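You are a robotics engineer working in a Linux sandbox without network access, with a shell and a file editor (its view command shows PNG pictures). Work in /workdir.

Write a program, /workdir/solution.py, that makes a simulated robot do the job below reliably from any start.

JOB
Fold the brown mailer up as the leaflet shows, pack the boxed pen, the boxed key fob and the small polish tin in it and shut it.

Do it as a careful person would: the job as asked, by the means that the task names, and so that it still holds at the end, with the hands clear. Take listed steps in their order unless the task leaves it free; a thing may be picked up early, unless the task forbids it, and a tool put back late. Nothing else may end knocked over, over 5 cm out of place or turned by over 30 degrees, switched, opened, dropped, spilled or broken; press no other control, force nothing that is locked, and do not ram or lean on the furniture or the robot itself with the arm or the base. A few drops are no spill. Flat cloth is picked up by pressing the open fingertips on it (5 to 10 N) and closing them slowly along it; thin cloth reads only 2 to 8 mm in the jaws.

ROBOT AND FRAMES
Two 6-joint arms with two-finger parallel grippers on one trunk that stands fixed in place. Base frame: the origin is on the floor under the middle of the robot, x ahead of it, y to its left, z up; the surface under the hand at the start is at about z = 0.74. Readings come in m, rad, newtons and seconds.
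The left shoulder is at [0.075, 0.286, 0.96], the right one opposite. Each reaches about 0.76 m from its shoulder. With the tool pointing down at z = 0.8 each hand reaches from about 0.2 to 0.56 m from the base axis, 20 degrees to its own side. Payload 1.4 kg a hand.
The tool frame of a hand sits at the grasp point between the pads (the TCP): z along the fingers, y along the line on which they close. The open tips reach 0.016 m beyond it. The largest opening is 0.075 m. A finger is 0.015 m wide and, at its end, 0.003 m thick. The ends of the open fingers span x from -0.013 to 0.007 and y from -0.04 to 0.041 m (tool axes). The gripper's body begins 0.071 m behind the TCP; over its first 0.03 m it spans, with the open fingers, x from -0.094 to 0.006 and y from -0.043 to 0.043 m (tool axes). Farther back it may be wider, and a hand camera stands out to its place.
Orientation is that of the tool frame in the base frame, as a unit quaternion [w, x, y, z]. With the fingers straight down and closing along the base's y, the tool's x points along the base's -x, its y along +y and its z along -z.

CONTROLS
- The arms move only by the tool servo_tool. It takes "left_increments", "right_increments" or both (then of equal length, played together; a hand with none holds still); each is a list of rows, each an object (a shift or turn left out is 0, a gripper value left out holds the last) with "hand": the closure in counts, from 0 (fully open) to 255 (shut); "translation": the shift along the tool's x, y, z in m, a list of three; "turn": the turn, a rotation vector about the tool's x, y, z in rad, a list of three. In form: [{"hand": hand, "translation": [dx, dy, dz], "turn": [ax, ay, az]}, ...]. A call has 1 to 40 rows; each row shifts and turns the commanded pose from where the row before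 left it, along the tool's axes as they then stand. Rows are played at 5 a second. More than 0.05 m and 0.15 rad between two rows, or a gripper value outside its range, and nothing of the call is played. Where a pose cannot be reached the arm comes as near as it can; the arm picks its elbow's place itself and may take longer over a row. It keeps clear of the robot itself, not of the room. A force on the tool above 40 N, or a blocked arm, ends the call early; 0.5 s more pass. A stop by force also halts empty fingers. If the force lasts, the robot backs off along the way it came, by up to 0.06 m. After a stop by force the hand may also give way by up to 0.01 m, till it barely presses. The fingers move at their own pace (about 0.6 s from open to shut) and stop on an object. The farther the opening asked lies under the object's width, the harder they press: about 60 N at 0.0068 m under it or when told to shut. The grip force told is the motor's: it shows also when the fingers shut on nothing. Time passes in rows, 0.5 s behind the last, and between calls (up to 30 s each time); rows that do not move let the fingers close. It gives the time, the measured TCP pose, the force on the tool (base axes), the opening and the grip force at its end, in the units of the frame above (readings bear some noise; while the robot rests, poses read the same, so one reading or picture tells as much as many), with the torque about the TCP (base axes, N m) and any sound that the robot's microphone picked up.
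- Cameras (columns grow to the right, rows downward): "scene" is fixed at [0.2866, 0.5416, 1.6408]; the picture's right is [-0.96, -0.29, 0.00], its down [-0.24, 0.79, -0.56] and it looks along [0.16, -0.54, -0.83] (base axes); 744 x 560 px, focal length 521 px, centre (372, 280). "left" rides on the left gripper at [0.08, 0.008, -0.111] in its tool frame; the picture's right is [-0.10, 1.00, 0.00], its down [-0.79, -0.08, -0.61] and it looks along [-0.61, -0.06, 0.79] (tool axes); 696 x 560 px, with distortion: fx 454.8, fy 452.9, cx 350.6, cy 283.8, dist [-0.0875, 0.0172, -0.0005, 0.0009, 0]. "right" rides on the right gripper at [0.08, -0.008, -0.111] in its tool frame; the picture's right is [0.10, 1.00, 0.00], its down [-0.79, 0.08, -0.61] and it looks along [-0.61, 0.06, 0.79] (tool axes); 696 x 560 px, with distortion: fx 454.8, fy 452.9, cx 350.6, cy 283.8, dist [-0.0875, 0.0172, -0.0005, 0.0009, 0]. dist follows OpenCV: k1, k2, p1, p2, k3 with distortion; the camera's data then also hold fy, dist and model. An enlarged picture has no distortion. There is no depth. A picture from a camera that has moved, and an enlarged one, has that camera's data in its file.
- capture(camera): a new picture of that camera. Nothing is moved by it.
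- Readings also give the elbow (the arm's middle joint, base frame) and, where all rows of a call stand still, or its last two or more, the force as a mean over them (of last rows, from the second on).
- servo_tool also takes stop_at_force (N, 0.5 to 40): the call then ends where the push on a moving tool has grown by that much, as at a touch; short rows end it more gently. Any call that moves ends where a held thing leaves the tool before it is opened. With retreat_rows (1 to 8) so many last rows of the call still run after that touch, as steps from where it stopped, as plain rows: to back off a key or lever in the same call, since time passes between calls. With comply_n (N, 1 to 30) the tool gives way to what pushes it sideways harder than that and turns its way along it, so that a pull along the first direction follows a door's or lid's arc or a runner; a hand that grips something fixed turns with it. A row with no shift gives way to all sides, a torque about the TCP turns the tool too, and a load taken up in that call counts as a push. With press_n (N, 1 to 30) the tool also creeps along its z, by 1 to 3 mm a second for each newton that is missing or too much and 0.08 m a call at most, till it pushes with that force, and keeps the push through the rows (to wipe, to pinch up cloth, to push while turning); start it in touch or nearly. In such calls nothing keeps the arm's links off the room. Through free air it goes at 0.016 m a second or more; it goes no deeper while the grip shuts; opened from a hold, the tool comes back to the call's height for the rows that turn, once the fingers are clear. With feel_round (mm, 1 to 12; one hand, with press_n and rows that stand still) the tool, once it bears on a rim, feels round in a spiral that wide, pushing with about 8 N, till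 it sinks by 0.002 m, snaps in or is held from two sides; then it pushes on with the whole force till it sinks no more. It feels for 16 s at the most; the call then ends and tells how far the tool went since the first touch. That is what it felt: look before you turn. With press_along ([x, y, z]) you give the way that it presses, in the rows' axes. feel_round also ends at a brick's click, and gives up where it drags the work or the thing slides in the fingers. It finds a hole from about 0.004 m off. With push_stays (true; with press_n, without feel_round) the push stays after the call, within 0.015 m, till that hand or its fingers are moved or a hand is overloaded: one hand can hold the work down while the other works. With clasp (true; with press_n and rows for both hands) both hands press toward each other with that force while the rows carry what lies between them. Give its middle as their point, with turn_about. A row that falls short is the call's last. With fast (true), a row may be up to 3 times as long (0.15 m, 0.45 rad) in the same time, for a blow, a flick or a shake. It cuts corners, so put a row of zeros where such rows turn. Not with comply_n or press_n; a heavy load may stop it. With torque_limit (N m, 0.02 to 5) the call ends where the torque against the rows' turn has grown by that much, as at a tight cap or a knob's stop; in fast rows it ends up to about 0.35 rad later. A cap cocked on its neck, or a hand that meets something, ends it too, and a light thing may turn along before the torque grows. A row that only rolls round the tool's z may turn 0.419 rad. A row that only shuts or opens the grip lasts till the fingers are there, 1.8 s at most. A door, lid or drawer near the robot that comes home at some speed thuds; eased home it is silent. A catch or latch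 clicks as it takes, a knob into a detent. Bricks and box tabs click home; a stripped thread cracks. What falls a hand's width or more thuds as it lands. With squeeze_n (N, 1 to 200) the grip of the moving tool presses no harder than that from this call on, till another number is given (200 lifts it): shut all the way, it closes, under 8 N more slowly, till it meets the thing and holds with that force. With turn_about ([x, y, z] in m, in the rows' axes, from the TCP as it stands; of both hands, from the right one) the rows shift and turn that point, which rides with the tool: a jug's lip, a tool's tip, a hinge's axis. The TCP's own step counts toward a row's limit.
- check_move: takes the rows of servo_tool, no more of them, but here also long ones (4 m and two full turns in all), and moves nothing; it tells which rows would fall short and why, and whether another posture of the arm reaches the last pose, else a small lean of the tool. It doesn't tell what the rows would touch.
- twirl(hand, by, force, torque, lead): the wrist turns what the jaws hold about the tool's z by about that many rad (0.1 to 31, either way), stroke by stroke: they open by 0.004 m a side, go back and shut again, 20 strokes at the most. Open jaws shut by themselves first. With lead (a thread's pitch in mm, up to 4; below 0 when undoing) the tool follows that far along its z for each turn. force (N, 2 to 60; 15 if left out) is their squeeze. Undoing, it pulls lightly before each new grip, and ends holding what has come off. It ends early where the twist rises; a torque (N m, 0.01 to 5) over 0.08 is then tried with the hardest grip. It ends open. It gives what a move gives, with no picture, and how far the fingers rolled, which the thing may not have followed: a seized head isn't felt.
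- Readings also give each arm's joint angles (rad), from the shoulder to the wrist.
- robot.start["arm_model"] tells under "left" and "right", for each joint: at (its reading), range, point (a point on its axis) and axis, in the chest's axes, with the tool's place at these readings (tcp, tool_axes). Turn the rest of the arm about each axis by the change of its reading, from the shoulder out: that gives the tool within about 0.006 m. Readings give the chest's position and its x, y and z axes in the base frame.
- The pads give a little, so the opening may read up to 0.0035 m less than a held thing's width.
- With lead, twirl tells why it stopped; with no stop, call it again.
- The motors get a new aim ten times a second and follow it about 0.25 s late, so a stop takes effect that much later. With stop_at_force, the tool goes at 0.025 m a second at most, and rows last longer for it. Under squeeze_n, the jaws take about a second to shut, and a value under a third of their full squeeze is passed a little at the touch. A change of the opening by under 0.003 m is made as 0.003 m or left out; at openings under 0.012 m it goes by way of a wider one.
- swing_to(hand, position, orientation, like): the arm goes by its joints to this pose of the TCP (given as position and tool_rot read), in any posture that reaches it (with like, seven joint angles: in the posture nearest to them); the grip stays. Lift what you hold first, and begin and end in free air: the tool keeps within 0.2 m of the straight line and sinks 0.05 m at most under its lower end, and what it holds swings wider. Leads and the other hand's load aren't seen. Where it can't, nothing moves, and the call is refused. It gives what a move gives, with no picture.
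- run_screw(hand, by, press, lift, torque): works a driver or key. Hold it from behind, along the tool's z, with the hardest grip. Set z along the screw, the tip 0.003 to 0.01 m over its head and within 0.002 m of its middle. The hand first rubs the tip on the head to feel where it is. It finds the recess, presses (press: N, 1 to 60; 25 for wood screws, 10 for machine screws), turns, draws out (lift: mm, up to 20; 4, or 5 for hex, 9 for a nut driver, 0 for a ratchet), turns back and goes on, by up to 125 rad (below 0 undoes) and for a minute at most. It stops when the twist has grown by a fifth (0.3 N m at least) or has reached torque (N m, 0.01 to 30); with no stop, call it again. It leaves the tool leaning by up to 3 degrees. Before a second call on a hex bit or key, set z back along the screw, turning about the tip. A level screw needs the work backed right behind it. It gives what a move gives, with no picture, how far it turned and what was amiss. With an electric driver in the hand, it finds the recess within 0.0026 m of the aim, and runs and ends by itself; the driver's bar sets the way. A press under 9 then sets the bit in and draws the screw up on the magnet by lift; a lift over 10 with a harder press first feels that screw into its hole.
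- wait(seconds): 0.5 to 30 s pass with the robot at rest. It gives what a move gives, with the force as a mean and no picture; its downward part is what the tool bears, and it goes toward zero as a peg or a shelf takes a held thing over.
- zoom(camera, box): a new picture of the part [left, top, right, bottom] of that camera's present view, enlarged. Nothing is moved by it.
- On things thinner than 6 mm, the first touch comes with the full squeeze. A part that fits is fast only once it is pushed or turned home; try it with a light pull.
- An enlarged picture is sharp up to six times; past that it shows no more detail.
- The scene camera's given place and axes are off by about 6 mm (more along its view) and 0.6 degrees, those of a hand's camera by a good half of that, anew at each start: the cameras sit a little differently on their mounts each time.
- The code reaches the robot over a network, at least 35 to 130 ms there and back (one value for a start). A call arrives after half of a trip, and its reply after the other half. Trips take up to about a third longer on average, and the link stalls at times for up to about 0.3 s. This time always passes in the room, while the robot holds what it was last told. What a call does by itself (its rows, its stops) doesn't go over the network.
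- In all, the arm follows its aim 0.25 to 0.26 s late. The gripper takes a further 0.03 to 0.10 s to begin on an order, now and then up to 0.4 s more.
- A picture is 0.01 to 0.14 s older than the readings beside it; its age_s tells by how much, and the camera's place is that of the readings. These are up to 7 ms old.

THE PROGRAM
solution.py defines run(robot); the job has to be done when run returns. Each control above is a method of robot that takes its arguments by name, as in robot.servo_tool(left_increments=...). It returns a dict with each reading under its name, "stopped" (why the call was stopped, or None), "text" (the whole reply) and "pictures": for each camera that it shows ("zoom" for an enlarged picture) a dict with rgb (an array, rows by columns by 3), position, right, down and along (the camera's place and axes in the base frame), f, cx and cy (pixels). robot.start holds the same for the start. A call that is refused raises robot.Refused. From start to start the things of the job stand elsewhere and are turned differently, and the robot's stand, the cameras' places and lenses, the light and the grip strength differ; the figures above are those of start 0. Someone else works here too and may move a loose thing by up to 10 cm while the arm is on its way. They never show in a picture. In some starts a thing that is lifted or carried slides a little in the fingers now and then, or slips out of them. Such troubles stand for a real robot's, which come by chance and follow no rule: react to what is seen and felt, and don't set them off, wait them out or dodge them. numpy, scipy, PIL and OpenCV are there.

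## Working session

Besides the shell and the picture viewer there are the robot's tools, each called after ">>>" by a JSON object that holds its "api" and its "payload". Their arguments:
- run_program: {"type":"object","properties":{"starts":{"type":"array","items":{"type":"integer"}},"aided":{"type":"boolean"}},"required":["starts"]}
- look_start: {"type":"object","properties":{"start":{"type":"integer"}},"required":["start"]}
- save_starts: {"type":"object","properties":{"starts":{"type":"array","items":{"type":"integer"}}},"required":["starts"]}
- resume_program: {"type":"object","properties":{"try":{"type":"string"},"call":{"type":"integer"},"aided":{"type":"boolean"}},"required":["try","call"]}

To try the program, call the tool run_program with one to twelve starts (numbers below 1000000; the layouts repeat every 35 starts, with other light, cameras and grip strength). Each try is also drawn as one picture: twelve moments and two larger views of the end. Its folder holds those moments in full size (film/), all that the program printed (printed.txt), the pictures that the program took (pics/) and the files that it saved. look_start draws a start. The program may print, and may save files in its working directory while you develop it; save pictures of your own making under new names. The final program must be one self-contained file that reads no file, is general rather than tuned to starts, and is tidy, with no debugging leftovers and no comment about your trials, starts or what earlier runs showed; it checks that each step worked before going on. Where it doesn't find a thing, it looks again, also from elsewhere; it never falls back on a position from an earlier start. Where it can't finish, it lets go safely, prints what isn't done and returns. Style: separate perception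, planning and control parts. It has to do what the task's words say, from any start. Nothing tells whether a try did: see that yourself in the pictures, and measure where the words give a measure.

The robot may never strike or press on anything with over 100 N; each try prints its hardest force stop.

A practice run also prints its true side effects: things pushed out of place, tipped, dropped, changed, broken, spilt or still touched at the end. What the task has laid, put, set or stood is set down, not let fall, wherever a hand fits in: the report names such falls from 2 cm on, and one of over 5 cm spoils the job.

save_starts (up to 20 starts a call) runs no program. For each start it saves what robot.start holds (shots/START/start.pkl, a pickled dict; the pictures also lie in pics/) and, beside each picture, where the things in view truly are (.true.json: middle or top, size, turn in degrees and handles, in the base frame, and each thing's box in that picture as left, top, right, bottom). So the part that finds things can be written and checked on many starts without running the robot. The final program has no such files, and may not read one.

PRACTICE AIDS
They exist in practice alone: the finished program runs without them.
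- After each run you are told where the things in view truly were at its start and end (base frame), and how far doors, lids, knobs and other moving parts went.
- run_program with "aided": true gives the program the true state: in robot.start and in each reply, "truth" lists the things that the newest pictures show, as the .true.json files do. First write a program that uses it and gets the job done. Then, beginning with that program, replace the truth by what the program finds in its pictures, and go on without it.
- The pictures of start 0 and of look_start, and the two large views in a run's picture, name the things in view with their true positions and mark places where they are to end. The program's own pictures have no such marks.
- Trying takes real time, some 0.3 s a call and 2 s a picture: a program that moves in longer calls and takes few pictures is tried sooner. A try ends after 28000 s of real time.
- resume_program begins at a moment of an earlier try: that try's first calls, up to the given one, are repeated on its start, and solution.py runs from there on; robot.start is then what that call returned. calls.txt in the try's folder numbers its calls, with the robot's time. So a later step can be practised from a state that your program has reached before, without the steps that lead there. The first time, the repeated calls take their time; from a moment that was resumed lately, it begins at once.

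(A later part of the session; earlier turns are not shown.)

```bash
cd /workdir && cat src/box.py src/plan.py
```

```text
from geo import *
# ======================================================================================================================
# Model of the mailer. Its frame lies under the middle of the floor panel: x towards the lid, y to the left.
# ======================================================================================================================

CARD = 0.003
HALF_DEPTH, HALF_WIDTH, HEIGHT = 0.0614, 0.1034, 0.0716


class Panel:
    """A panel as it lies in the flat blank, with the crease that joins it to its parent."""

    def __init__(self, parent, hinge, axis, outline):
        self.parent, self.hinge, self.axis = parent, np.r_[hinge, CARD / 2], axis
        outline = np.array(outline, float)
        following = np.roll(outline, -1, 0)
        area = np.sum(outline[:, 0] * following[:, 1] - outline[:, 1] * following[:, 0])
        self.outline = outline if area > 0 else outline[::-1]
        self.sides = ConvexHull(outline).equations
        self.outward = np.cross(Z, axis)


def make_panels():
    def mirrored(half):
        return half + [(x, -y) for x, y in half[::-1]]

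    notch = [(-0.1315 + 0.011 * np.sin(a), 0.011 * np.cos(a)) for a in (1.05, 0.52, 0)]
    corner = [(0.293 + 0.023 * np.sin(a), 0.0644 + 0.023 * np.cos(a)) for a in np.linspace(0, np.pi / 2, 5)]
    ear = [(0.0647, 0.0998), (0.0647, 0.153), (0.0683, 0.1568), (0.114, 0.1568), (0.1273, 0.1323), (0.13, 0.0998)]
    wing = [(0.135, 0.0924), (0.136, 0.1005), (0.14, 0.11), (0.147, 0.1205), (0.156, 0.1312), (0.183, 0.1535),
            (0.2223, 0.1535), (0.2443, 0.0924)]
    outer = [(-0.0625, 0.1034), (-0.0625, 0.1742), (0.0625, 0.1742), (0.0625, 0.1034)]
    top = [(-0.0585, 0.1742), (-0.0585, 0.181), (0.0585, 0.181), (0.0585, 0.1742)]
    inner = [(-0.0585, 0.181), (-0.0553, 0.249), (0.0553, 0.249), (0.0585, 0.181)]
    panels = {
        'floor': Panel(None, (0, 0), Y, mirrored([(-0.0614, 0.1034), (0.0614, 0.1034)])),
        'front wall': Panel('floor', (-0.0614, 0), Y,
                            mirrored(notch + [(-0.1315, 0.0998), (-0.0614, 0.0998)]) + [(-0.1205, 0)]),
        'back wall': Panel('floor', (0.0614, 0), -Y, mirrored([(0.0614, 0.0998), (0.1327, 0.0998)])),
        'lid': Panel('back wall', (0.1327, 0), -Y, mirrored([(0.1327, 0.0924), (0.2513, 0.0924)])),
        'tuck flap': Panel('lid', (0.2513, 0), -Y, mirrored([(0.2513, 0.0874)] + corner))}
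    for side in HANDS:
        for name, parent, outline in (('front ear', 'front wall', np.array(ear) * [-1, 1]),
                                      ('back ear', 'back wall', ear), ('lid wing', 'lid', wing),
                                      ('outer wall', 'floor', outer), ('wall top', f'{side} outer wall', top),
                                      ('inner wall', f'{side} wall top', inner)):
            outline = np.array(outline) * [1, SIGN[side]]
            panels[f'{side} {name}'] = Panel(parent, (0, outline[0, 1]), SIGN[side] * X, outline)
    return panels


PANELS = make_panels()
FLAT = {name: 0.0 for name in PANELS}


def panel_frames(folds):
    """How each panel has moved from the flat blank, for fold angles in degrees."""
    frames = {None: np.eye(4)}
    for name, panel in PANELS.items():
        frames[name] = frames[panel.parent] @ about(panel.hinge, panel.axis, folds[name] * DEG)
    del frames[None]
    return frames


def carried(name):
    """The panel and all that hang on it."""
    return [name] + [each for child, panel in PANELS.items() if panel.parent == name for each in carried(child)]


ITEMS = {'pen': (0.034, 0.14), 'fob': (0.036, 0.07), 'tin': (0.048, 0.048)}
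ITEM_HEIGHT, BOARD = 0.016, (0.13, 0.25, 0.018)


def outline_of_item(name, count=24):
    """Points round the bottom of an item; its length lies along y."""
    angles = np.arange(count) * 2 * np.pi / count
    points = np.c_[np.cos(angles), np.sin(angles), np.zeros(count)]
    if name != 'tin':
        points /= np.abs(points).max(1, keepdims=True)
    return points * np.r_[ITEMS[name], 0] / 2
from box import *
# ======================================================================================================================
# Planning: what is in the way, and ways round it
# ======================================================================================================================

STAND_FRONT, STAND_TOP = 0.176, 0.87
GOOD_ENOUGH = 0.25


class Slab:
    """A convex outline in the xy plane of a frame, from z = 0 up to a height."""

    def __init__(self, frame, sides, height):
        self.frame, self.sides, self.height = frame, sides, height

    @classmethod
    def block(cls, frame, length, width, height):
        sides = np.array([(1, 0, -length / 2), (-1, 0, -length / 2), (0, 1, -width / 2), (0, -1, -width / 2)])
        return cls(frame, sides, height)

    def distance(self, points):
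        back = inv(self.frame)
        planes = np.r_[self.sides[:, :2] @ back[:2] + np.outer(self.sides[:, 2], [0, 0, 0, 1]), back[2:3]]
        values = planes[:, :3].astype(points.dtype) @ points.reshape(-1, 3).T + planes[:, 3:].astype(points.dtype)
        beside, above = values[:-1].max(0), np.abs(values[-1] - self.height / 2) - self.height / 2
        outside = np.hypot(np.maximum(beside, 0), np.maximum(above, 0))
        return (outside + np.minimum(np.maximum(beside, above), 0)).reshape(points.shape[:-1])


def slab_of(name, frame):
    """An item, or the board that they lie on."""
    if name == 'board':
        return Slab.block(frame, *BOARD)
    return Slab(frame, ConvexHull(outline_of_item(name, 16 if name == 'tin' else 8)[:, :2]).equations, ITEM_HEIGHT)


STAND = Slab.block(shift([STAND_FRONT - 0.3, 0, 0]), 0.6, 2, STAND_TOP)
TRUNK = [STAND, Slab.block(np.eye(4), 0.24, 2, 2)] + [Slab.block(shift([0, y, 0]), 0.33, 0.2, 1.06) for y in (-0.3, 0.3)]


class World:
    """What is known about the room: the arms' kinematics, the mailer, and the other things on the table."""

    def __init__(self):
        self.chains = {hand: Chain(hand) for hand in HANDS}
        self.place, self.folds, self.things = None, dict(FLAT), {}
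        self.table_edge, self.attempt = STAND_FRONT, 0

    def whim(self, count):
        """Small random likings, so that what has failed is not tried again in just the same way."""
        return np.random.default_rng(self.attempt).uniform(-0.06, 0.06, count) * min(self.attempt, 2)

    def but(self, place=None, folds=(), things=()):
        """The same world with the mailer elsewhere or folded otherwise, or with more things."""
        other = copy(self)
        other.place = self.place if place is None else place
        other.folds, other.things = {**self.folds, **dict(folds)}, {**self.things, **dict(things)}
        return other

    def moved(self, place):
        """The same world with the mailer and its contents elsewhere."""
        motion = place @ inv(self.place)
        return self.but(place, things={name: slab_of(name, motion @ self.things[name].frame) for name in self.packed()})

    def without(self, name):
        other = self.but()
        other.things.pop(name, None)
        return other

    def emptied(self):
        other = self.but()
        other.place, other.things = None, {}
        return other

    def packed(self):
        """The items that lie in the mailer."""
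        middles = {name: apply(inv(self.place), slab.frame[:3, 3]) for name, slab in self.things.items() if name in ITEMS}
        return [name for name, middle in middles.items() if np.all(np.abs(middle) < [HALF_DEPTH, HALF_WIDTH, 0.04])]

    def frames(self):
        return {name: self.place @ frame for name, frame in panel_frames(self.folds).items()}

    def crease(self, name):
        """A point on a panel's crease and the axis about which it folds, in the base frame."""
        frame = self.frames()[name]
        return apply(frame, PANELS[name].hinge), turned(frame, PANELS[name].axis)

    def slabs(self):
        frames = {} if self.place is None else self.frames()
        return {**self.things, **{name: Slab(frame, PANELS[name].sides, CARD) for name, frame in frames.items()}}

    def clearance(self, spheres, touch=(), reach=0.02):
        """Least distance of arms from the room; the fingers may touch the named things as far up as reach."""
        spheres = spheres.astype(np.float32)
        spared = np.where(DEPTHS > TIP - reach, 1, 0).astype(np.float32)
        nearest = spheres[..., 2] - TABLE + (spared if 'table' in touch else 0)
        nearest = np.minimum(nearest, np.min([slab.distance(spheres) for slab in TRUNK], 0) + (DEPTHS < -0.5))
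        for name, slab in self.slabs().items():
            nearest = np.minimum(nearest, slab.distance(spheres) + (spared if name in touch else 0))
        return (nearest - RADII).min(-1)


def rocked(world, angle):
    """The world with the blank tipped back on its back crease."""
    point, axis = world.crease('back wall')
    return world.but(about(point, axis, -angle * DEG) @ world.place)


def rocking_of(world):
    return np.arcsin(-world.place[2, 0]) / DEG


def levelled(world):
    return rocked(world, -rocking_of(world))


def displacement(first, second):
    """How far the side walls' ends move between two places of the mailer."""
    return max(gap(first @ shift(Y * y), second @ shift(Y * y))[0] for y in (-0.15, 0.15))


def apart(spheres, others):
    """Least distance of arms from the postures of the other arm, less an allowance for their bulk."""
    bulky = (RADII > 0.005) | (DEPTHS > 0.013)
    ours, theirs = spheres[..., bulky, :].astype(np.float32), others[..., bulky, :].reshape(-1, 3).astype(np.float32)
    squares = (ours ** 2).sum(-1)[..., None] + (theirs ** 2).sum(-1) - 2 * ours @ theirs.T
    sizes = (RADII + BULK)[bulky].astype(np.float32)
    return ((np.sqrt(np.maximum(squares, 0)) - np.resize(sizes, len(theirs))).min(-1) - sizes).min(-1)


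def merit(clearance, margin=np.inf):
    return np.minimum(np.tanh(clearance / 0.014), np.tanh(margin / 0.2))


class Station:
    """One moment of a move, for all its candidates: tool poses, opening, the world then, and what may be touched."""

    def __init__(self, tools, width, world, *contact):
        self.tools, self.width, self.world, self.contact = tools, width, world, contact

    def spheres(self, hand, which):
        chain = self.world.chains[hand]
        return arm_spheres(chain, chain.solve(self.tools[which])[0], self.width)


def rate(hand, stations, others=None):
    """Merit of each candidate, from 1 for roomy down to 0 and less for impossible."""
    merits = np.ones(len(stations[0].tools))
    for station in stations:
        merits = np.minimum(merits, merit(np.inf, station.world.chains[hand].solve(station.tools)[1]))
    for station in stations if len(merits) else ():
        alive, dead = np.split(np.argsort(-merits), [max(np.sum(merits > 0.1), 200)])
        spheres = station.spheres(hand, alive)
        room = station.world.clearance(spheres, *station.contact)
        room = room if others is None else np.minimum(room, apart(spheres, others))
        merits[alive], merits[dead] = np.minimum(merits[alive], merit(room)), -1
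    return merits


def orientations(steepest=75, step=15, rolls=12):
    """Tool orientations spread over all that lean no farther than so many degrees from straight down."""
    directions = [-Z]
    for lean in np.arange(step, steepest + 1, step) * DEG:
        count = int(round(360 * np.sin(lean) / step))
        directions += [rot(Z, 2 * np.pi * k / count) @ rot(Y, lean) @ -Z for k in range(count)]
    return (axes(directions, unit([-1, 0.01, 0.3]))[:, None] @ rot(Z, np.arange(rolls) * 2 * np.pi / rolls)).reshape(-1, 3, 3)


def route(world, hand, start, goal, width, others, cargo=()):
    """Joint angles in small steps along a free way between two postures; cargo holds points of a carried item."""
    chain, rng = world.chains[hand], np.random.default_rng(0)

    def room(joints):
        spheres = arm_spheres(chain, joints, width)
        least = np.minimum(world.clearance(spheres), apart(spheres, others))
        if len(cargo):
            points = (chain.tool(joints)[:, None] @ shift(cargo))[..., :3, 3]
            least = np.min([least] + [slab.distance(points).min(1) for slab in world.slabs().values()], 0)
        return least

    def steps(first, last):
        count = max(np.abs(last - first).max() / 0.05, gap(chain.tool(first), chain.tool(last))[0] / 0.012)
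        return np.linspace(first, last, int(count) + 2)[1:]

    ends = np.array([start, goal])
    end_room, end_spheres = room(ends) - 0.002, arm_spheres(chain, ends, width)

    def is_free(first, last):
        joints = steps(first, last)
        travel = np.linalg.norm(arm_spheres(chain, joints, width)[:, None] - end_spheres, axis=-1).max(-1)
        return np.all(room(joints) > np.minimum((end_room + 0.12 * travel).min(-1), 0.025))

    tools = chain.tool(ends)
    backed = np.concatenate([shift(Z * up) @ tools @ shift(-Z * back) @ pose(rot(Y, lean))
                             for up in (0, 0.05, 0.12, 0.2) for back in (0, 0.04, 0.09) for lean in (0, 0.4, -0.4)])
    backed, margins = chain.solve(backed)
    mixed = start + (goal - start) * rng.uniform(0, 1, (400, 1)) + rng.normal(0, 0.35, (400, 6)) - [0, 0.25, 0, 0, 0, 0]
    nodes = np.r_[backed[margins > 0.05], np.clip(mixed, LOWEST + 0.15, HIGHEST - 0.15)]
    nodes = np.r_[ends, nodes[(room(nodes) > 0.025) & (chain.solve(chain.tool(nodes))[1] > 0.05)][:220]]
    costs = np.linalg.norm((nodes[:, None] - nodes) * [1.5, 1.5, 1.2, 0.7, 0.7, 0.4], axis=-1) + 0.15
    checked = set()
    for _ in range(700):
        lengths, previous = dijkstra(costs, indices=0, return_predecessors=True)
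        if np.isinf(lengths[1]):
            break
        way = [1]
        while way[0] != 0:
            way.insert(0, previous[way[0]])
        legs = list(zip(way, way[1:]))
        blocked = next((leg for leg in legs if leg not in checked and not is_free(*nodes[list(leg)])), None)
        if blocked is None:
            return [steps(nodes[first], nodes[last]) for first, last in legs]
        checked.update(legs[:legs.index(blocked)])
        costs[blocked] = costs[blocked[::-1]] = 0
        costs[blocked[0]] *= 1 + 0.03 * (blocked[0] > 1)
        costs[:, blocked[1]] *= 1 + 0.03 * (blocked[1] > 1)
    raise Trouble(f'no free way for the {hand} arm')


def outline_of(world):
    """Corners of all panels in the base frame."""
    return np.concatenate([apply(frame, np.c_[PANELS[name].outline, np.zeros(len(PANELS[name].outline))])
                           for name, frame in world.frames().items()])


def backdrop(world):
    """The leaflet leans on its stand behind the blank: a sloping wall from the blank's far end on."""
    foot = [outline_of(world)[:, 0].max() + 0.025, 0, TABLE]
    return Slab.block(pose(rot(Y, -55 * DEG), foot) @ shift([0.15, 0, -0.1]), 0.3, 2, 0.1)


def rim_of(folds, spacing=0.02):
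    """Points all along the panels' edges, in the mailer's frame."""
    points = []
    for name, frame in panel_frames(folds).items():
        outline = np.c_[PANELS[name].outline, np.zeros(len(PANELS[name].outline))]
        for first, last in zip(outline, np.roll(outline, -1, 0)):
            count = int(np.linalg.norm(last - first) / spacing) + 1
            points.append(apply(frame, np.linspace(first, last, count, endpoint=False)))
    return np.concatenate(points)


def room_for(world, places):
    """How far the mailer would stay from the other things, the stand and the table's edge at each of the places."""
    points = rim_of(world.folds) @ np.swapaxes(places[:, :3, :3], 1, 2) + places[:, None, :3, 3]
    points[..., 2] = np.maximum(points[..., 2], TABLE + 0.009)
    slabs = [STAND] + [slab for name, slab in world.things.items() if name not in world.packed()]
    corners = places[:, 0, 3] - HALF_DEPTH * places[:, 0, 0] - HALF_WIDTH * np.abs(places[:, 0, 1])
    return np.min([slab.distance(points.astype(np.float32)).min(1) for slab in slabs] + [corners + 0.02 - world.table_edge], 0)


def places_between(first, last, count):
    ends = [(*place[:2, 3], heading(place)) for place in (first, last)]
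    return on_table(*np.linspace(*ends, count).T)


def places_near(world, favourite):
    """Places to which the mailer can slide, those near the favourite x, y and yaw first, and well spread."""
    scale, here = np.array([0.025, 0.06, 12]), [*world.place[:2, 3], heading(world.place) / DEG]
    spots = np.column_stack(grid(np.arange(0.32, 0.51, 0.0125), np.arange(0.1, 0.35, 0.015), np.arange(-35, 61, 5)))
    costs = np.linalg.norm((spots - favourite) / scale, axis=1) + 0.15 * np.linalg.norm((spots - here) / scale, axis=1)
    spots = spots[np.argsort(costs)]
    spots = spots[room_for(world, on_table(*(spots * [1, 1, DEG]).T)) > 0.018]
    least = min(room_for(world, world.place[None])[0], 0.012) - 0.002
    while len(spots):
        place = on_table(*spots[0] * [1, 1, DEG])
        reached = room_for(world, places_between(world.place, place, 9)).min() > least
        if reached:
            yield place
        spots = spots[np.linalg.norm((spots - spots[0]) / scale, axis=1) > (0.8 if reached else 0.5)]


def hidden(points, eye, spheres, radii=RADII):
    """For each posture, whether each of the points lies behind one of its spheres."""
    rays, centres = points - eye, spheres - eye
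    along = centres @ np.swapaxes(unit(rays), -1, -2)
    across = (centres ** 2).sum(-1)[..., None] - along ** 2
    before = (along > 0) & (along < np.linalg.norm(rays, axis=-1)[..., None, :])
    return ((across < radii[:, None] ** 2) & before).any(-2)
```

>>> {"api": "run_program", "payload": {"starts": [17,9,0,2,5,11], "aided": true}}

```text
start 17: the program ran to its end; ended at 1526 s after 767 calls; force stops 0; side effects: none; picture: runs/092_start17/film.png
truly, at the start (base frame, m): brown mailer middle [0.341, 0.09, 0.741], turned -69.0 degrees; boxed pen middle [0.413, -0.265, 0.766], turned -139.0 degrees; brown mailer inside top [0.345, 0.092, 0.743], turned -69.0 degrees; boxed key fob middle [0.37, -0.329, 0.766], turned -139.0 degrees; small polish tin middle [0.29, -0.226, 0.766], turned -139.0 degrees; brown mailer front wall middle [0.251, 0.055, 0.741], turned to 0.0 degrees (shut 90.0, open 0.0); order board middle [0.365, -0.267, 0.749], turned -139.0 degrees; brown mailer right front ear middle [0.299, -0.064, 0.741], turned to -0.0 degrees (shut 90.0, open 0.0); brown mailer right outer wall middle [0.392, -0.039, 0.741], turned to 0.0 degrees (shut 90.0, open 0.0); brown mailer left front ear middle [0.206, 0.174, 0.741], turned to -0.0 degrees (shut 90.0, open 0.0); brown mailer right inner wall middle [0.42, -0.111, 0.741], turned to 0.0 degrees (shut 90.0, open 0.0); brown mailer right wall top middle [0.406, -0.076, 0.741], turned to 0.0 degrees (shut 90.0, open 0.0); brown mailer back wall middle [0.432, 0.125, 0.741], turned to -0.0 degrees (shut 90.0, open 0.0); brown mailer left outer wall middle [0.291, 0.219, 0.741], turned to 0.0 degrees (shut 90.0, open 0.0); brown mailer right back ear middle [0.477, 0.006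, 0.741], turned to 0.0 degrees (shut 90.0, open 0.0); brown mailer left wall top middle [0.276, 0.256, 0.741], turned to 0.0 degrees (shut 90.0, open 0.0)
truly, at the end (base frame, m): brown mailer middle [0.415, 0.219, 0.741], turned -88.0 degrees; boxed pen middle [0.413, -0.265, 0.766], turned -139.0 degrees; brown mailer inside top [0.419, 0.219, 0.743], turned -88.0 degrees; boxed key fob middle [0.37, -0.329, 0.766], turned -139.0 degrees; brown mailer right inner wall middle [0.419, 0.046, 0.829], turned to 3.4 degrees (shut 90.0, open 0.0); brown mailer right lid wing middle [0.497, 0.103, 0.87], turned to 0.0 degrees (shut 90.0, open 0.0); brown mailer tuck flap middle [0.492, 0.221, 0.962], turned to 0.4 degrees (shut 90.0, open 0.0); brown mailer right wall top middle [0.419, 0.065, 0.796], turned to 9.9 degrees (shut 90.0, open 0.0); brown mailer right front ear middle [0.364, 0.114, 0.785], turned to 81.0 degrees (shut 90.0, open 0.0); brown mailer right outer wall middle [0.418, 0.091, 0.767], turned to 46.3 degrees (shut 90.0, open 0.0); brown mailer front wall middle [0.337, 0.217, 0.773], turned to 62.1 degrees (shut 90.0, open 0.0); brown mailer lid middle [0.493, 0.222, 0.87], turned to 15.3 degrees (shut 90.0, open 0.0); brown mailer right back ear middle [0.461, 0.115, 0.781], turned to 77.4 degrees (shut 90.0, open 0.0); brown mailer left front ear middle [0.359, 0.321, 0.785], turned to 83.2 degrees (shut 90.0, open 0.0); brown mailer left lid wing middle [0.489, 0.34, 0.87], turned to 1.3 degrees (shut 90.0, open 0.0); brown mailer back wall middle [0.485, 0.221, 0.776], turned to 75.4 degrees (shut 90.0, open 0.0)
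truly, parts that move: brown mailer front wall turns from 90 (shut) to 0 (open) degrees: 0 at the start, 0 to 144.9 on the way, 62.1 at the end; brown mailer right front ear turns from 90 (shut) to 0 (open) degrees: -0 at the start, -15.9 to 160.1 on the way, 81 at the end; brown mailer right outer wall turns from 90 (shut) to 0 (open) degrees: 0 at the start, 0 to 93.2 on the way, 46.3 at the end; brown mailer left front ear turns from 90 (shut) to 0 (open) degrees: -0 at the start, -15.9 to 163.4 on the way, 83.2 at the end; brown mailer right inner wall turns from 90 (shut) to 0 (open) degrees: 0 at the start, 0 to 12.1 on the way, 3.4 at the end; brown mailer right wall top turns from 90 (shut) to 0 (open) degrees: 0 at the start, 0 to 23.4 on the way, 9.9 at the end; brown mailer back wall turns from 90 (shut) to 0 (open) degrees: -0 at the start, -0 to 92.2 on the way, 75.4 at the end; brown mailer left outer wall turns from 90 (shut) to 0 (open) degrees: 0 at the start, 0 to 88.9 on the way, 40.9 at the end
EXC Trouble('could not roll the right inner wall over; the arms find no way')

start 9: the program ran to its end; ended at 1875 s after 975 calls; force stops 0; side effects: none; picture: runs/092_start9/film.png
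truly, at the start (base frame, m): brown mailer middle [0.389, 0.125, 0.741], turned -63.0 degrees; boxed pen middle [0.5, -0.327, 0.766], turned 58.0 degrees; brown mailer inside top [0.392, 0.127, 0.743], turned -63.0 degrees; boxed key fob middle [0.523, -0.254, 0.766], turned 58.0 degrees; small polish tin middle [0.629, -0.329, 0.766], turned 58.0 degrees; brown mailer front wall middle [0.303, 0.081, 0.741], turned to 0.0 degrees (shut 90.0, open 0.0); brown mailer left front ear middle [0.245, 0.195, 0.741], turned to -0.0 degrees (shut 90.0, open 0.0); brown mailer right front ear middle [0.362, -0.032, 0.741], turned to -0.0 degrees (shut 90.0, open 0.0); brown mailer left outer wall middle [0.325, 0.249, 0.741], turned to 0.0 degrees (shut 90.0, open 0.0); brown mailer right outer wall middle [0.452, 0.002, 0.741], turned to 0.0 degrees (shut 90.0, open 0.0); brown mailer left wall top middle [0.307, 0.283, 0.741], turned to 0.0 degrees (shut 90.0, open 0.0); brown mailer right wall top middle [0.47, -0.033, 0.741], turned to 0.0 degrees (shut 90.0, open 0.0); brown mailer back wall middle [0.475, 0.17, 0.741], turned to -0.0 degrees (shut 90.0, open 0.0); brown mailer left inner wall middle [0.29, 0.317, 0.741], turned to 0.0 degrees (shut 90.0, open 0.0); brown mailer left back ear middle [0.415, 0.282, 0.741], turned to 0.0 degrees (shut 90.0, open 0.0); brown mailer right inner wall middle [0.488, -0.067, 0.741], turned to 0.0 degrees (shut 90.0, open 0.0)
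truly, at the end (base frame, m): brown mailer middle [0.457, 0.177, 0.741], turned -76.0 degrees; boxed pen middle [0.5, -0.327, 0.766], turned 58.0 degrees; brown mailer inside top [0.461, 0.178, 0.743], turned -76.0 degrees; boxed key fob middle [0.523, -0.254, 0.766], turned 58.0 degrees; small polish tin middle [0.629, -0.329, 0.766], turned 58.0 degrees; brown mailer right front ear middle [0.438, 0.066, 0.782], turned to 83.3 degrees (shut 90.0, open 0.0); brown mailer front wall middle [0.387, 0.16, 0.775], turned to 72.6 degrees (shut 90.0, open 0.0); brown mailer right inner wall middle [0.497, 0.017, 0.793], turned to 75.0 degrees (shut 90.0, open 0.0); brown mailer tuck flap middle [0.556, 0.202, 0.96], turned to -0.0 degrees (shut 90.0, open 0.0); brown mailer right lid wing middle [0.573, 0.084, 0.869], turned to -0.7 degrees (shut 90.0, open 0.0); brown mailer right outer wall middle [0.491, 0.043, 0.749], turned to 11.8 degrees (shut 90.0, open 0.0); brown mailer right wall top middle [0.5, 0.007, 0.758], turned to 24.8 degrees (shut 90.0, open 0.0); brown mailer right back ear middle [0.526, 0.086, 0.782], turned to 79.8 degrees (shut 90.0, open 0.0); brown mailer lid middle [0.544, 0.199, 0.869], turned to 8.6 degrees (shut 90.0, open 0.0); brown mailer left front ear middle [0.388, 0.266, 0.782], turned to 84.2 degrees (shut 90.0, open 0.0); brown mailer left lid wing middle [0.515, 0.314, 0.869], turned to 1.3 degrees (shut 90.0, open 0.0)
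truly, parts that move: brown mailer front wall turns from 90 (shut) to 0 (open) degrees: 0 at the start, 0 to 140.5 on the way, 72.6 at the end; brown mailer left front ear turns from 90 (shut) to 0 (open) degrees: -0 at the start, -5.7 to 160.7 on the way, 84.2 at the end; brown mailer right front ear turns from 90 (shut) to 0 (open) degrees: -0 at the start, -6.7 to 154.6 on the way, 83.3 at the end; brown mailer left outer wall turns from 90 (shut) to 0 (open) degrees: 0 at the start, 0 to 88.3 on the way, 38.2 at the end; brown mailer right outer wall turns from 90 (shut) to 0 (open) degrees: 0 at the start, -0.4 to 90.3 on the way, 11.8 at the end; brown mailer left wall top turns from 90 (shut) to 0 (open) degrees: 0 at the start, 0 to 38.4 on the way, 15.8 at the end; brown mailer right wall top turns from 90 (shut) to 0 (open) degrees: 0 at the start, 0 to 50 on the way, 24.8 at the end; brown mailer back wall turns from 90 (shut) to 0 (open) degrees: -0 at the start, -0 to 92.2 on the way, 73.8 at the end
EXC Trouble('could not roll the right inner wall over; the right inner wall does not go down')

start 0: the program ran to its end; ended at 2034 s after 1035 calls; force stops 0; side effects: none; picture: runs/092_start0/film.png
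truly, at the start (base frame, m): brown mailer middle [0.336, 0.153, 0.741], turned -107.0 degrees; boxed pen middle [0.417, -0.327, 0.766], turned 64.0 degrees; brown mailer inside top [0.34, 0.152, 0.743], turned -107.0 degrees; boxed key fob middle [0.432, -0.252, 0.766], turned 64.0 degrees; small polish tin middle [0.545, -0.316, 0.766], turned 64.0 degrees; brown mailer right front ear middle [0.208, 0.058, 0.741], turned to -0.0 degrees (shut 90.0, open 0.0); brown mailer right outer wall middle [0.296, 0.02, 0.741], turned to 0.0 degrees (shut 90.0, open 0.0); brown mailer right wall top middle [0.285, -0.017, 0.741], turned to 0.0 degrees (shut 90.0, open 0.0); brown mailer front wall middle [0.244, 0.181, 0.741], turned to 0.0 degrees (shut 90.0, open 0.0); brown mailer right inner wall middle [0.274, -0.054, 0.741], turned to 0.0 degrees (shut 90.0, open 0.0); brown mailer right back ear middle [0.391, 0.003, 0.741], turned to 0.0 degrees (shut 90.0, open 0.0); brown mailer back wall middle [0.429, 0.125, 0.741], turned to -0.0 degrees (shut 90.0, open 0.0); brown mailer left front ear middle [0.281, 0.303, 0.741], turned to -0.0 degrees (shut 90.0, open 0.0); brown mailer right lid wing middle [0.487, -0.016, 0.741], turned to 0.0 degrees (shut 90.0, open 0.0); brown mailer left outer wall middle [0.376, 0.286, 0.741], turned to 0.0 degrees (shut 90.0, open 0.0); brown mailer lid middle [0.521, 0.098, 0.741], turned to -0.0 degrees (shut 90.0, open 0.0)
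truly, at the end (base frame, m): brown mailer middle [0.427, 0.158, 0.741], turned -79.0 degrees; boxed pen middle [0.417, -0.327, 0.766], turned 64.0 degrees; brown mailer inside top [0.431, 0.158, 0.743], turned -79.0 degrees; boxed key fob middle [0.432, -0.252, 0.766], turned 64.0 degrees; small polish tin middle [0.545, -0.316, 0.766], turned 64.0 degrees; brown mailer tuck flap middle [0.529, 0.178, 0.96], turned to 0.0 degrees (shut 90.0, open 0.0); brown mailer left front ear middle [0.368, 0.25, 0.78], turned to 83.9 degrees (shut 90.0, open 0.0); brown mailer front wall middle [0.361, 0.144, 0.776], turned to 80.3 degrees (shut 90.0, open 0.0); brown mailer left inner wall middle [0.392, 0.336, 0.821], turned to 1.1 degrees (shut 90.0, open 0.0); brown mailer left lid wing middle [0.492, 0.291, 0.869], turned to 1.1 degrees (shut 90.0, open 0.0); brown mailer right front ear middle [0.408, 0.048, 0.78], turned to 81.9 degrees (shut 90.0, open 0.0); brown mailer right inner wall middle [0.458, 0.002, 0.791], turned to 72.9 degrees (shut 90.0, open 0.0); brown mailer lid middle [0.515, 0.175, 0.869], turned to 6.7 degrees (shut 90.0, open 0.0); brown mailer right lid wing middle [0.539, 0.059, 0.869], turned to -0.0 degrees (shut 90.0, open 0.0); brown mailer left wall top middle [0.396, 0.315, 0.789], turned to 16.9 degrees (shut 90.0, open 0.0); brown mailer right wall top middle [0.462, -0.014, 0.759], turned to 37.9 degrees (shut 90.0, open 0.0)
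truly, parts that move: brown mailer right front ear turns from 90 (shut) to 0 (open) degrees: -0 at the start, -18.7 to 157.9 on the way, 81.9 at the end; brown mailer right outer wall turns from 90 (shut) to 0 (open) degrees: 0 at the start, 0 to 90.4 on the way, 11.7 at the end; brown mailer right wall top turns from 90 (shut) to 0 (open) degrees: 0 at the start, 0 to 70.5 on the way, 37.9 at the end; brown mailer front wall turns from 90 (shut) to 0 (open) degrees: 0 at the start, 0 to 146.1 on the way, 80.3 at the end; brown mailer right inner wall turns from 90 (shut) to 0 (open) degrees: 0 at the start, -0.9 to 124 on the way, 72.9 at the end; brown mailer right back ear turns from 90 (shut) to 0 (open) degrees: 0 at the start, -8.9 to 155.8 on the way, 90.6 at the end; brown mailer back wall turns from 90 (shut) to 0 (open) degrees: -0 at the start, -0 to 92.2 on the way, 74.4 at the end; brown mailer left front ear turns from 90 (shut) to 0 (open) degrees: -0 at the start, -18.7 to 159.6 on the way, 83.9 at the end
EXC Trouble('could not roll the right inner wall over; the right inner wall is stuck')

start 2: the program ran to its end; ended at 280 s after 106 calls; force stops 0; side effects: none; picture: runs/092_start2/film.png
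truly, at the start (base frame, m): brown mailer middle [0.329, 0.157, 0.741], turned -71.0 degrees; boxed pen middle [0.465, -0.301, 0.766], turned 163.0 degrees; brown mailer inside top [0.333, 0.158, 0.743], turned -71.0 degrees; boxed key fob middle [0.389, -0.298, 0.766], turned 163.0 degrees; small polish tin middle [0.435, -0.176, 0.766], turned 163.0 degrees; brown mailer front wall middle [0.238, 0.126, 0.741], turned to 0.0 degrees (shut 90.0, open 0.0); brown mailer right outer wall middle [0.374, 0.025, 0.741], turned to 0.0 degrees (shut 90.0, open 0.0); brown mailer right front ear middle [0.28, 0.005, 0.741], turned to -0.0 degrees (shut 90.0, open 0.0); brown mailer right wall top middle [0.387, -0.011, 0.741], turned to 0.0 degrees (shut 90.0, open 0.0); brown mailer back wall middle [0.421, 0.188, 0.741], turned to -0.0 degrees (shut 90.0, open 0.0); brown mailer right back ear middle [0.461, 0.067, 0.741], turned to 0.0 degrees (shut 90.0, open 0.0); brown mailer right inner wall middle [0.399, -0.048, 0.741], turned to 0.0 degrees (shut 90.0, open 0.0); brown mailer left front ear middle [0.198, 0.247, 0.741], turned to -0.0 degrees (shut 90.0, open 0.0); brown mailer left outer wall middle [0.284, 0.288, 0.741], turned to 0.0 degrees (shut 90.0, open 0.0); brown mailer left back ear middle [0.379, 0.309, 0.741], turned to 0.0 degrees (shut 90.0, open 0.0); brown mailer lid middle [0.512, 0.219, 0.741], turned to -0.0 degrees (shut 90.0, open 0.0)
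truly, at the end (base frame, m): brown mailer middle [0.329, 0.157, 0.741], turned -71.0 degrees; boxed pen middle [0.465, -0.301, 0.766], turned 163.0 degrees; brown mailer inside top [0.333, 0.158, 0.743], turned -71.0 degrees; brown mailer right inner wall middle [0.399, -0.048, 0.741], turned to 0.0 degrees (shut 90.0, open 0.0); brown mailer right wall top middle [0.387, -0.011, 0.741], turned to 0.0 degrees (shut 90.0, open 0.0); brown mailer right outer wall middle [0.374, 0.025, 0.741], turned to 0.0 degrees (shut 90.0, open 0.0); brown mailer front wall middle [0.238, 0.126, 0.741], turned to 0.0 degrees (shut 90.0, open 0.0); brown mailer right front ear middle [0.28, 0.005, 0.741], turned to -0.0 degrees (shut 90.0, open 0.0); brown mailer back wall middle [0.421, 0.188, 0.741], turned to -0.0 degrees (shut 90.0, open 0.0); brown mailer right back ear middle [0.461, 0.067, 0.741], turned to 0.0 degrees (shut 90.0, open 0.0); order board middle [0.439, -0.262, 0.749], turned 163.0 degrees; brown mailer left outer wall middle [0.284, 0.288, 0.741], turned to 0.0 degrees (shut 90.0, open 0.0); brown mailer right lid wing middle [0.55, 0.107, 0.741], turned to 0.0 degrees (shut 90.0, open 0.0); brown mailer lid middle [0.512, 0.219, 0.741], turned to -0.0 degrees (shut 90.0, open 0.0); brown mailer left front ear middle [0.198, 0.247, 0.741], turned to -0.0 degrees (shut 90.0, open 0.0); brown mailer left back ear middle [0.379, 0.309, 0.741], turned to 0.0 degrees (shut 90.0, open 0.0)
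truly, parts that move: brown mailer front wall turns from 90 (shut) to 0 (open) degrees: 0 at the start, 0 to 0 on the way, 0 at the end; brown mailer right outer wall turns from 90 (shut) to 0 (open) degrees: 0 at the start, 0 to 0 on the way, 0 at the end; brown mailer right front ear turns from 90 (shut) to 0 (open) degrees: -0 at the start, -0 to -0 on the way, -0 at the end; brown mailer right wall top turns from 90 (shut) to 0 (open) degrees: 0 at the start, 0 to 0 on the way, 0 at the end; brown mailer back wall turns from 90 (shut) to 0 (open) degrees: -0 at the start, -0 to -0 on the way, -0 at the end; brown mailer right back ear turns from 90 (shut) to 0 (open) degrees: 0 at the start, 0 to 0 on the way, 0 at the end; brown mailer right inner wall turns from 90 (shut) to 0 (open) degrees: 0 at the start, 0 to 0 on the way, 0 at the end; brown mailer left front ear turns from 90 (shut) to 0 (open) degrees: -0 at the start, -0 to -0 on the way, -0 at the end
EXC Trouble('could not calibrate the arms')

start 5: the program ran to its end; ended at 1850 s after 866 calls; force stops 0; side effects: none; picture: runs/092_start5/film.png
truly, at the start (base frame, m): brown mailer middle [0.372, 0.098, 0.741], turned -78.0 degrees; boxed pen middle [0.541, -0.26, 0.766], turned -114.0 degrees; brown mailer inside top [0.376, 0.099, 0.743], turned -78.0 degrees; boxed key fob middle [0.529, -0.336, 0.766], turned -114.0 degrees; small polish tin middle [0.413, -0.277, 0.766], turned -114.0 degrees; brown mailer front wall middle [0.278, 0.078, 0.741], turned to 0.0 degrees (shut 90.0, open 0.0); brown mailer right front ear middle [0.306, -0.047, 0.741], turned to -0.0 degrees (shut 90.0, open 0.0); brown mailer left front ear middle [0.251, 0.202, 0.741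], turned to -0.0 degrees (shut 90.0, open 0.0); brown mailer right outer wall middle [0.402, -0.037, 0.741], turned to 0.0 degrees (shut 90.0, open 0.0); brown mailer right wall top middle [0.41, -0.075, 0.741], turned to 0.0 degrees (shut 90.0, open 0.0); brown mailer left outer wall middle [0.342, 0.234, 0.741], turned to 0.0 degrees (shut 90.0, open 0.0); brown mailer back wall middle [0.467, 0.119, 0.741], turned to -0.0 degrees (shut 90.0, open 0.0); brown mailer right inner wall middle [0.418, -0.113, 0.741], turned to 0.0 degrees (shut 90.0, open 0.0); brown mailer left wall top middle [0.334, 0.272, 0.741], turned to 0.0 degrees (shut 90.0, open 0.0); brown mailer right back ear middle [0.493, -0.006, 0.741], turned to 0.0 degrees (shut 90.0, open 0.0); brown mailer left back ear middle [0.438, 0.243, 0.741], turned to 0.0 degrees (shut 90.0, open 0.0)
truly, at the end (base frame, m): brown mailer middle [0.377, 0.353, 0.741], turned -94.0 degrees; boxed pen middle [0.541, -0.26, 0.766], turned -114.0 degrees; brown mailer inside top [0.381, 0.352, 0.743], turned -94.0 degrees; boxed key fob middle [0.529, -0.336, 0.766], turned -114.0 degrees; small polish tin middle [0.413, -0.277, 0.766], turned -114.0 degrees; brown mailer right lid wing middle [0.474, 0.226, 0.865], turned to -0.1 degrees (shut 90.0, open 0.0); brown mailer right inner wall middle [0.364, 0.186, 0.834], turned to 4.2 degrees (shut 90.0, open 0.0); brown mailer tuck flap middle [0.506, 0.343, 0.953], turned to 0.1 degrees (shut 90.0, open 0.0); brown mailer right wall top middle [0.366, 0.203, 0.799], turned to 9.0 degrees (shut 90.0, open 0.0); brown mailer lid middle [0.483, 0.344, 0.864], turned to 9.4 degrees (shut 90.0, open 0.0); brown mailer right back ear middle [0.419, 0.245, 0.784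], turned to 80.9 degrees (shut 90.0, open 0.0); brown mailer right outer wall middle [0.367, 0.227, 0.769], turned to 50.5 degrees (shut 90.0, open 0.0); brown mailer right front ear middle [0.316, 0.253, 0.785], turned to 81.4 degrees (shut 90.0, open 0.0); brown mailer back wall middle [0.453, 0.347, 0.774], turned to 65.9 degrees (shut 90.0, open 0.0); brown mailer front wall middle [0.299, 0.359, 0.773], turned to 61.8 degrees (shut 90.0, open 0.0); brown mailer left front ear middle [0.332, 0.462, 0.784], turned to 79.6 degrees (shut 90.0, open 0.0)
truly, parts that move: brown mailer front wall turns from 90 (shut) to 0 (open) degrees: 0 at the start, 0 to 144.9 on the way, 61.8 at the end; brown mailer right front ear turns from 90 (shut) to 0 (open) degrees: -0 at the start, -15.6 to 151.5 on the way, 81.4 at the end; brown mailer left front ear turns from 90 (shut) to 0 (open) degrees: -0 at the start, -15.6 to 156.2 on the way, 79.6 at the end; brown mailer right outer wall turns from 90 (shut) to 0 (open) degrees: 0 at the start, 0 to 96.1 on the way, 50.5 at the end; brown mailer right wall top turns from 90 (shut) to 0 (open) degrees: 0 at the start, 0 to 21.3 on the way, 9 at the end; brown mailer left outer wall turns from 90 (shut) to 0 (open) degrees: 0 at the start, 0 to 89.1 on the way, 38.9 at the end; brown mailer back wall turns from 90 (shut) to 0 (open) degrees: -0 at the start, -0 to 92.2 on the way, 65.9 at the end; brown mailer right inner wall turns from 90 (shut) to 0 (open) degrees: 0 at the start, 0 to 12.7 on the way, 4.2 at the end
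EXC Trouble('could not roll the right inner wall over; the arms find no way')

start 11: the program ran to its end; ended at 768 s after 378 calls; force stops 0; side effects: none; picture: runs/092_start11/film.png
truly, at the start (base frame, m): brown mailer middle [0.365, 0.245, 0.741], turned -98.0 degrees; boxed pen middle [0.378, -0.173, 0.766], turned 64.0 degrees; brown mailer inside top [0.369, 0.245, 0.743], turned -98.0 degrees; boxed key fob middle [0.393, -0.098, 0.766], turned 64.0 degrees; small polish tin middle [0.506, -0.161, 0.766], turned 64.0 degrees; brown mailer back wall middle [0.461, 0.231, 0.741], turned to -0.0 degrees (shut 90.0, open 0.0); brown mailer right outer wall middle [0.345, 0.108, 0.741], turned to 0.0 degrees (shut 90.0, open 0.0); brown mailer front wall middle [0.269, 0.259, 0.741], turned to 0.0 degrees (shut 90.0, open 0.0); brown mailer right back ear middle [0.441, 0.105, 0.741], turned to 0.0 degrees (shut 90.0, open 0.0); brown mailer right wall top middle [0.339, 0.069, 0.741], turned to 0.0 degrees (shut 90.0, open 0.0); brown mailer right front ear middle [0.252, 0.133, 0.741], turned to -0.0 degrees (shut 90.0, open 0.0); order board middle [0.421, -0.153, 0.749], turned 64.0 degrees; brown mailer left outer wall middle [0.385, 0.383, 0.741], turned to 0.0 degrees (shut 90.0, open 0.0); brown mailer right inner wall middle [0.334, 0.032, 0.741], turned to 0.0 degrees (shut 90.0, open 0.0); brown mailer lid middle [0.555, 0.217, 0.741], turned to -0.0 degrees (shut 90.0, open 0.0); brown mailer left back ear middle [0.478, 0.358, 0.741], turned to 0.0 degrees (shut 90.0, open 0.0)
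truly, at the end (base frame, m): brown mailer middle [0.519, 0.285, 0.742], turned -104.0 degrees; boxed pen middle [0.378, -0.173, 0.766], turned 64.0 degrees; brown mailer inside top [0.523, 0.284, 0.743], turned -104.0 degrees; boxed key fob middle [0.392, -0.099, 0.766], turned 66.0 degrees; small polish tin middle [0.506, -0.161, 0.766], turned 64.0 degrees; brown mailer right lid wing middle [0.58, 0.147, 0.869], turned to 0.0 degrees (shut 90.0, open 0.0); brown mailer tuck flap middle [0.623, 0.259, 0.959], turned to 0.1 degrees (shut 90.0, open 0.0); brown mailer right front ear middle [0.422, 0.18, 0.777], turned to 25.5 degrees (shut 90.0, open 0.0); brown mailer right inner wall middle [0.467, 0.075, 0.742], turned to -0.0 degrees (shut 90.0, open 0.0); brown mailer right back ear middle [0.558, 0.144, 0.774], turned to -0.8 degrees (shut 90.0, open 0.0); brown mailer right wall top middle [0.476, 0.112, 0.742], turned to 1.3 degrees (shut 90.0, open 0.0); brown mailer lid middle [0.609, 0.262, 0.868], turned to 9.3 degrees (shut 90.0, open 0.0); brown mailer front wall middle [0.442, 0.304, 0.772], turned to 58.8 degrees (shut 90.0, open 0.0); brown mailer right outer wall middle [0.485, 0.15, 0.741], turned to -0.0 degrees (shut 90.0, open 0.0); order board middle [0.421, -0.153, 0.749], turned 64.0 degrees; brown mailer back wall middle [0.589, 0.267, 0.775], turned to 71.9 degrees (shut 90.0, open 0.0)
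truly, parts that move: brown mailer back wall turns from 90 (shut) to 0 (open) degrees: -0 at the start, -0 to 86.7 on the way, 71.9 at the end; brown mailer right outer wall turns from 90 (shut) to 0 (open) degrees: 0 at the start, -7.3 to 0.2 on the way, -0 at the end; brown mailer front wall turns from 90 (shut) to 0 (open) degrees: 0 at the start, 0 to 107.7 on the way, 58.8 at the end; brown mailer right back ear turns from 90 (shut) to 0 (open) degrees: 0 at the start, -9.6 to 0 on the way, -0.8 at the end; brown mailer right wall top turns from 90 (shut) to 0 (open) degrees: 0 at the start, 0 to 5.7 on the way, 1.3 at the end; brown mailer right front ear turns from 90 (shut) to 0 (open) degrees: -0 at the start, -0 to 54.2 on the way, 25.5 at the end; brown mailer left outer wall turns from 90 (shut) to 0 (open) degrees: 0 at the start, 0 to 0.5 on the way, 0.5 at the end; brown mailer right inner wall turns from 90 (shut) to 0 (open) degrees: 0 at the start, 0 to 0 on the way, -0 at the end
EXC Trouble('could not fold up the front wall')
```

```bash
cd /workdir && sort -k4 -n /tmp/mem.txt | tail -2; cat runs/092_start2/log.txt | cut -c1-200 | head -30; for s in 17 9 0 5 11; do wc -l runs/092_start$s/log.txt; tail -1 runs/092_start$s/log.txt; done
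```

```text
22:22:09 Mem: 3984 1357 2278 13 585 2627 1.48
22:14:09 Mem: 3984 1491 2197 13 527 2493 0.60
/workdir/runs/092_start2 Thu Dec 31 22:11:33 2026
  CAL left 7 [2.8 4.6 1.1 2.5 2.6 3.7 1.8] [ 0.5  0.7  0.6 -1.1  0.3  2.7] 19 48s 
  CAL right 3 False [0. 0. 0. 0. 0. 0.] 34 86s 
LOOK 38 105s sh0.96 n357 d1 (0.319 0.165 18.6) r0 LFE2 LIW-2 ROW2 RIW-2 | true  | real 61 cpu 6
  CAL left 7 [3.9 2.6 2.1 3.1 1.9 2.9 2.5] [ 0.3  0.3  0.6 -1.1  0.3  2.6] 53 137s 
  CAL right 3 False [0. 0. 0. 0. 0. 0.] 68 174s 
LOOK 72 193s sh0.96 n356 d0 (0.319 0.165 18.6) r0 LFE2 LIW-2 RWT3 RIW-4 | true  | real 112 cpu 11
  CAL left 7 [3.8 2.8 2.  3.  1.5 2.9 2.3] [ 0.4  0.2  0.6 -1.   0.3  2.7] 87 224s 
  CAL right 3 False [0. 0. 0. 0. 0. 0.] 102 261s 
LOOK 106 280s sh0.96 n358 d0 (0.319 0.164 18.6) r0 LFE2 LWT2 LIW-4 ROW2 RWT4 RIW-8 | true  | real 166 cpu 16
  File "/workdir/snap/31221108/dev/lab.py", line 83, in g
    try: f(robot)
         ~^^^^^^^
  File "solution.py", line 5, in run
    j=Lab(robot);j.begin();j.work()
                 ~~~~~~~^^
  File "/workdir/snap/31221108/src/job.py", line 123, in begin
    raise Trouble('could not calibrate the arms')
geo.Trouble: could not calibrate the arms

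CK fail 106
real 166 cpu 16
489 runs/092_start17/log.txt
real 1286 cpu 177
442 runs/092_start9/log.txt
real 1760 cpu 183
460 runs/092_start0/log.txt
real 1855 cpu 214
633 runs/092_start5/log.txt
real 1718 cpu 393
175 runs/092_start11/log.txt
real 692 cpu 105
```

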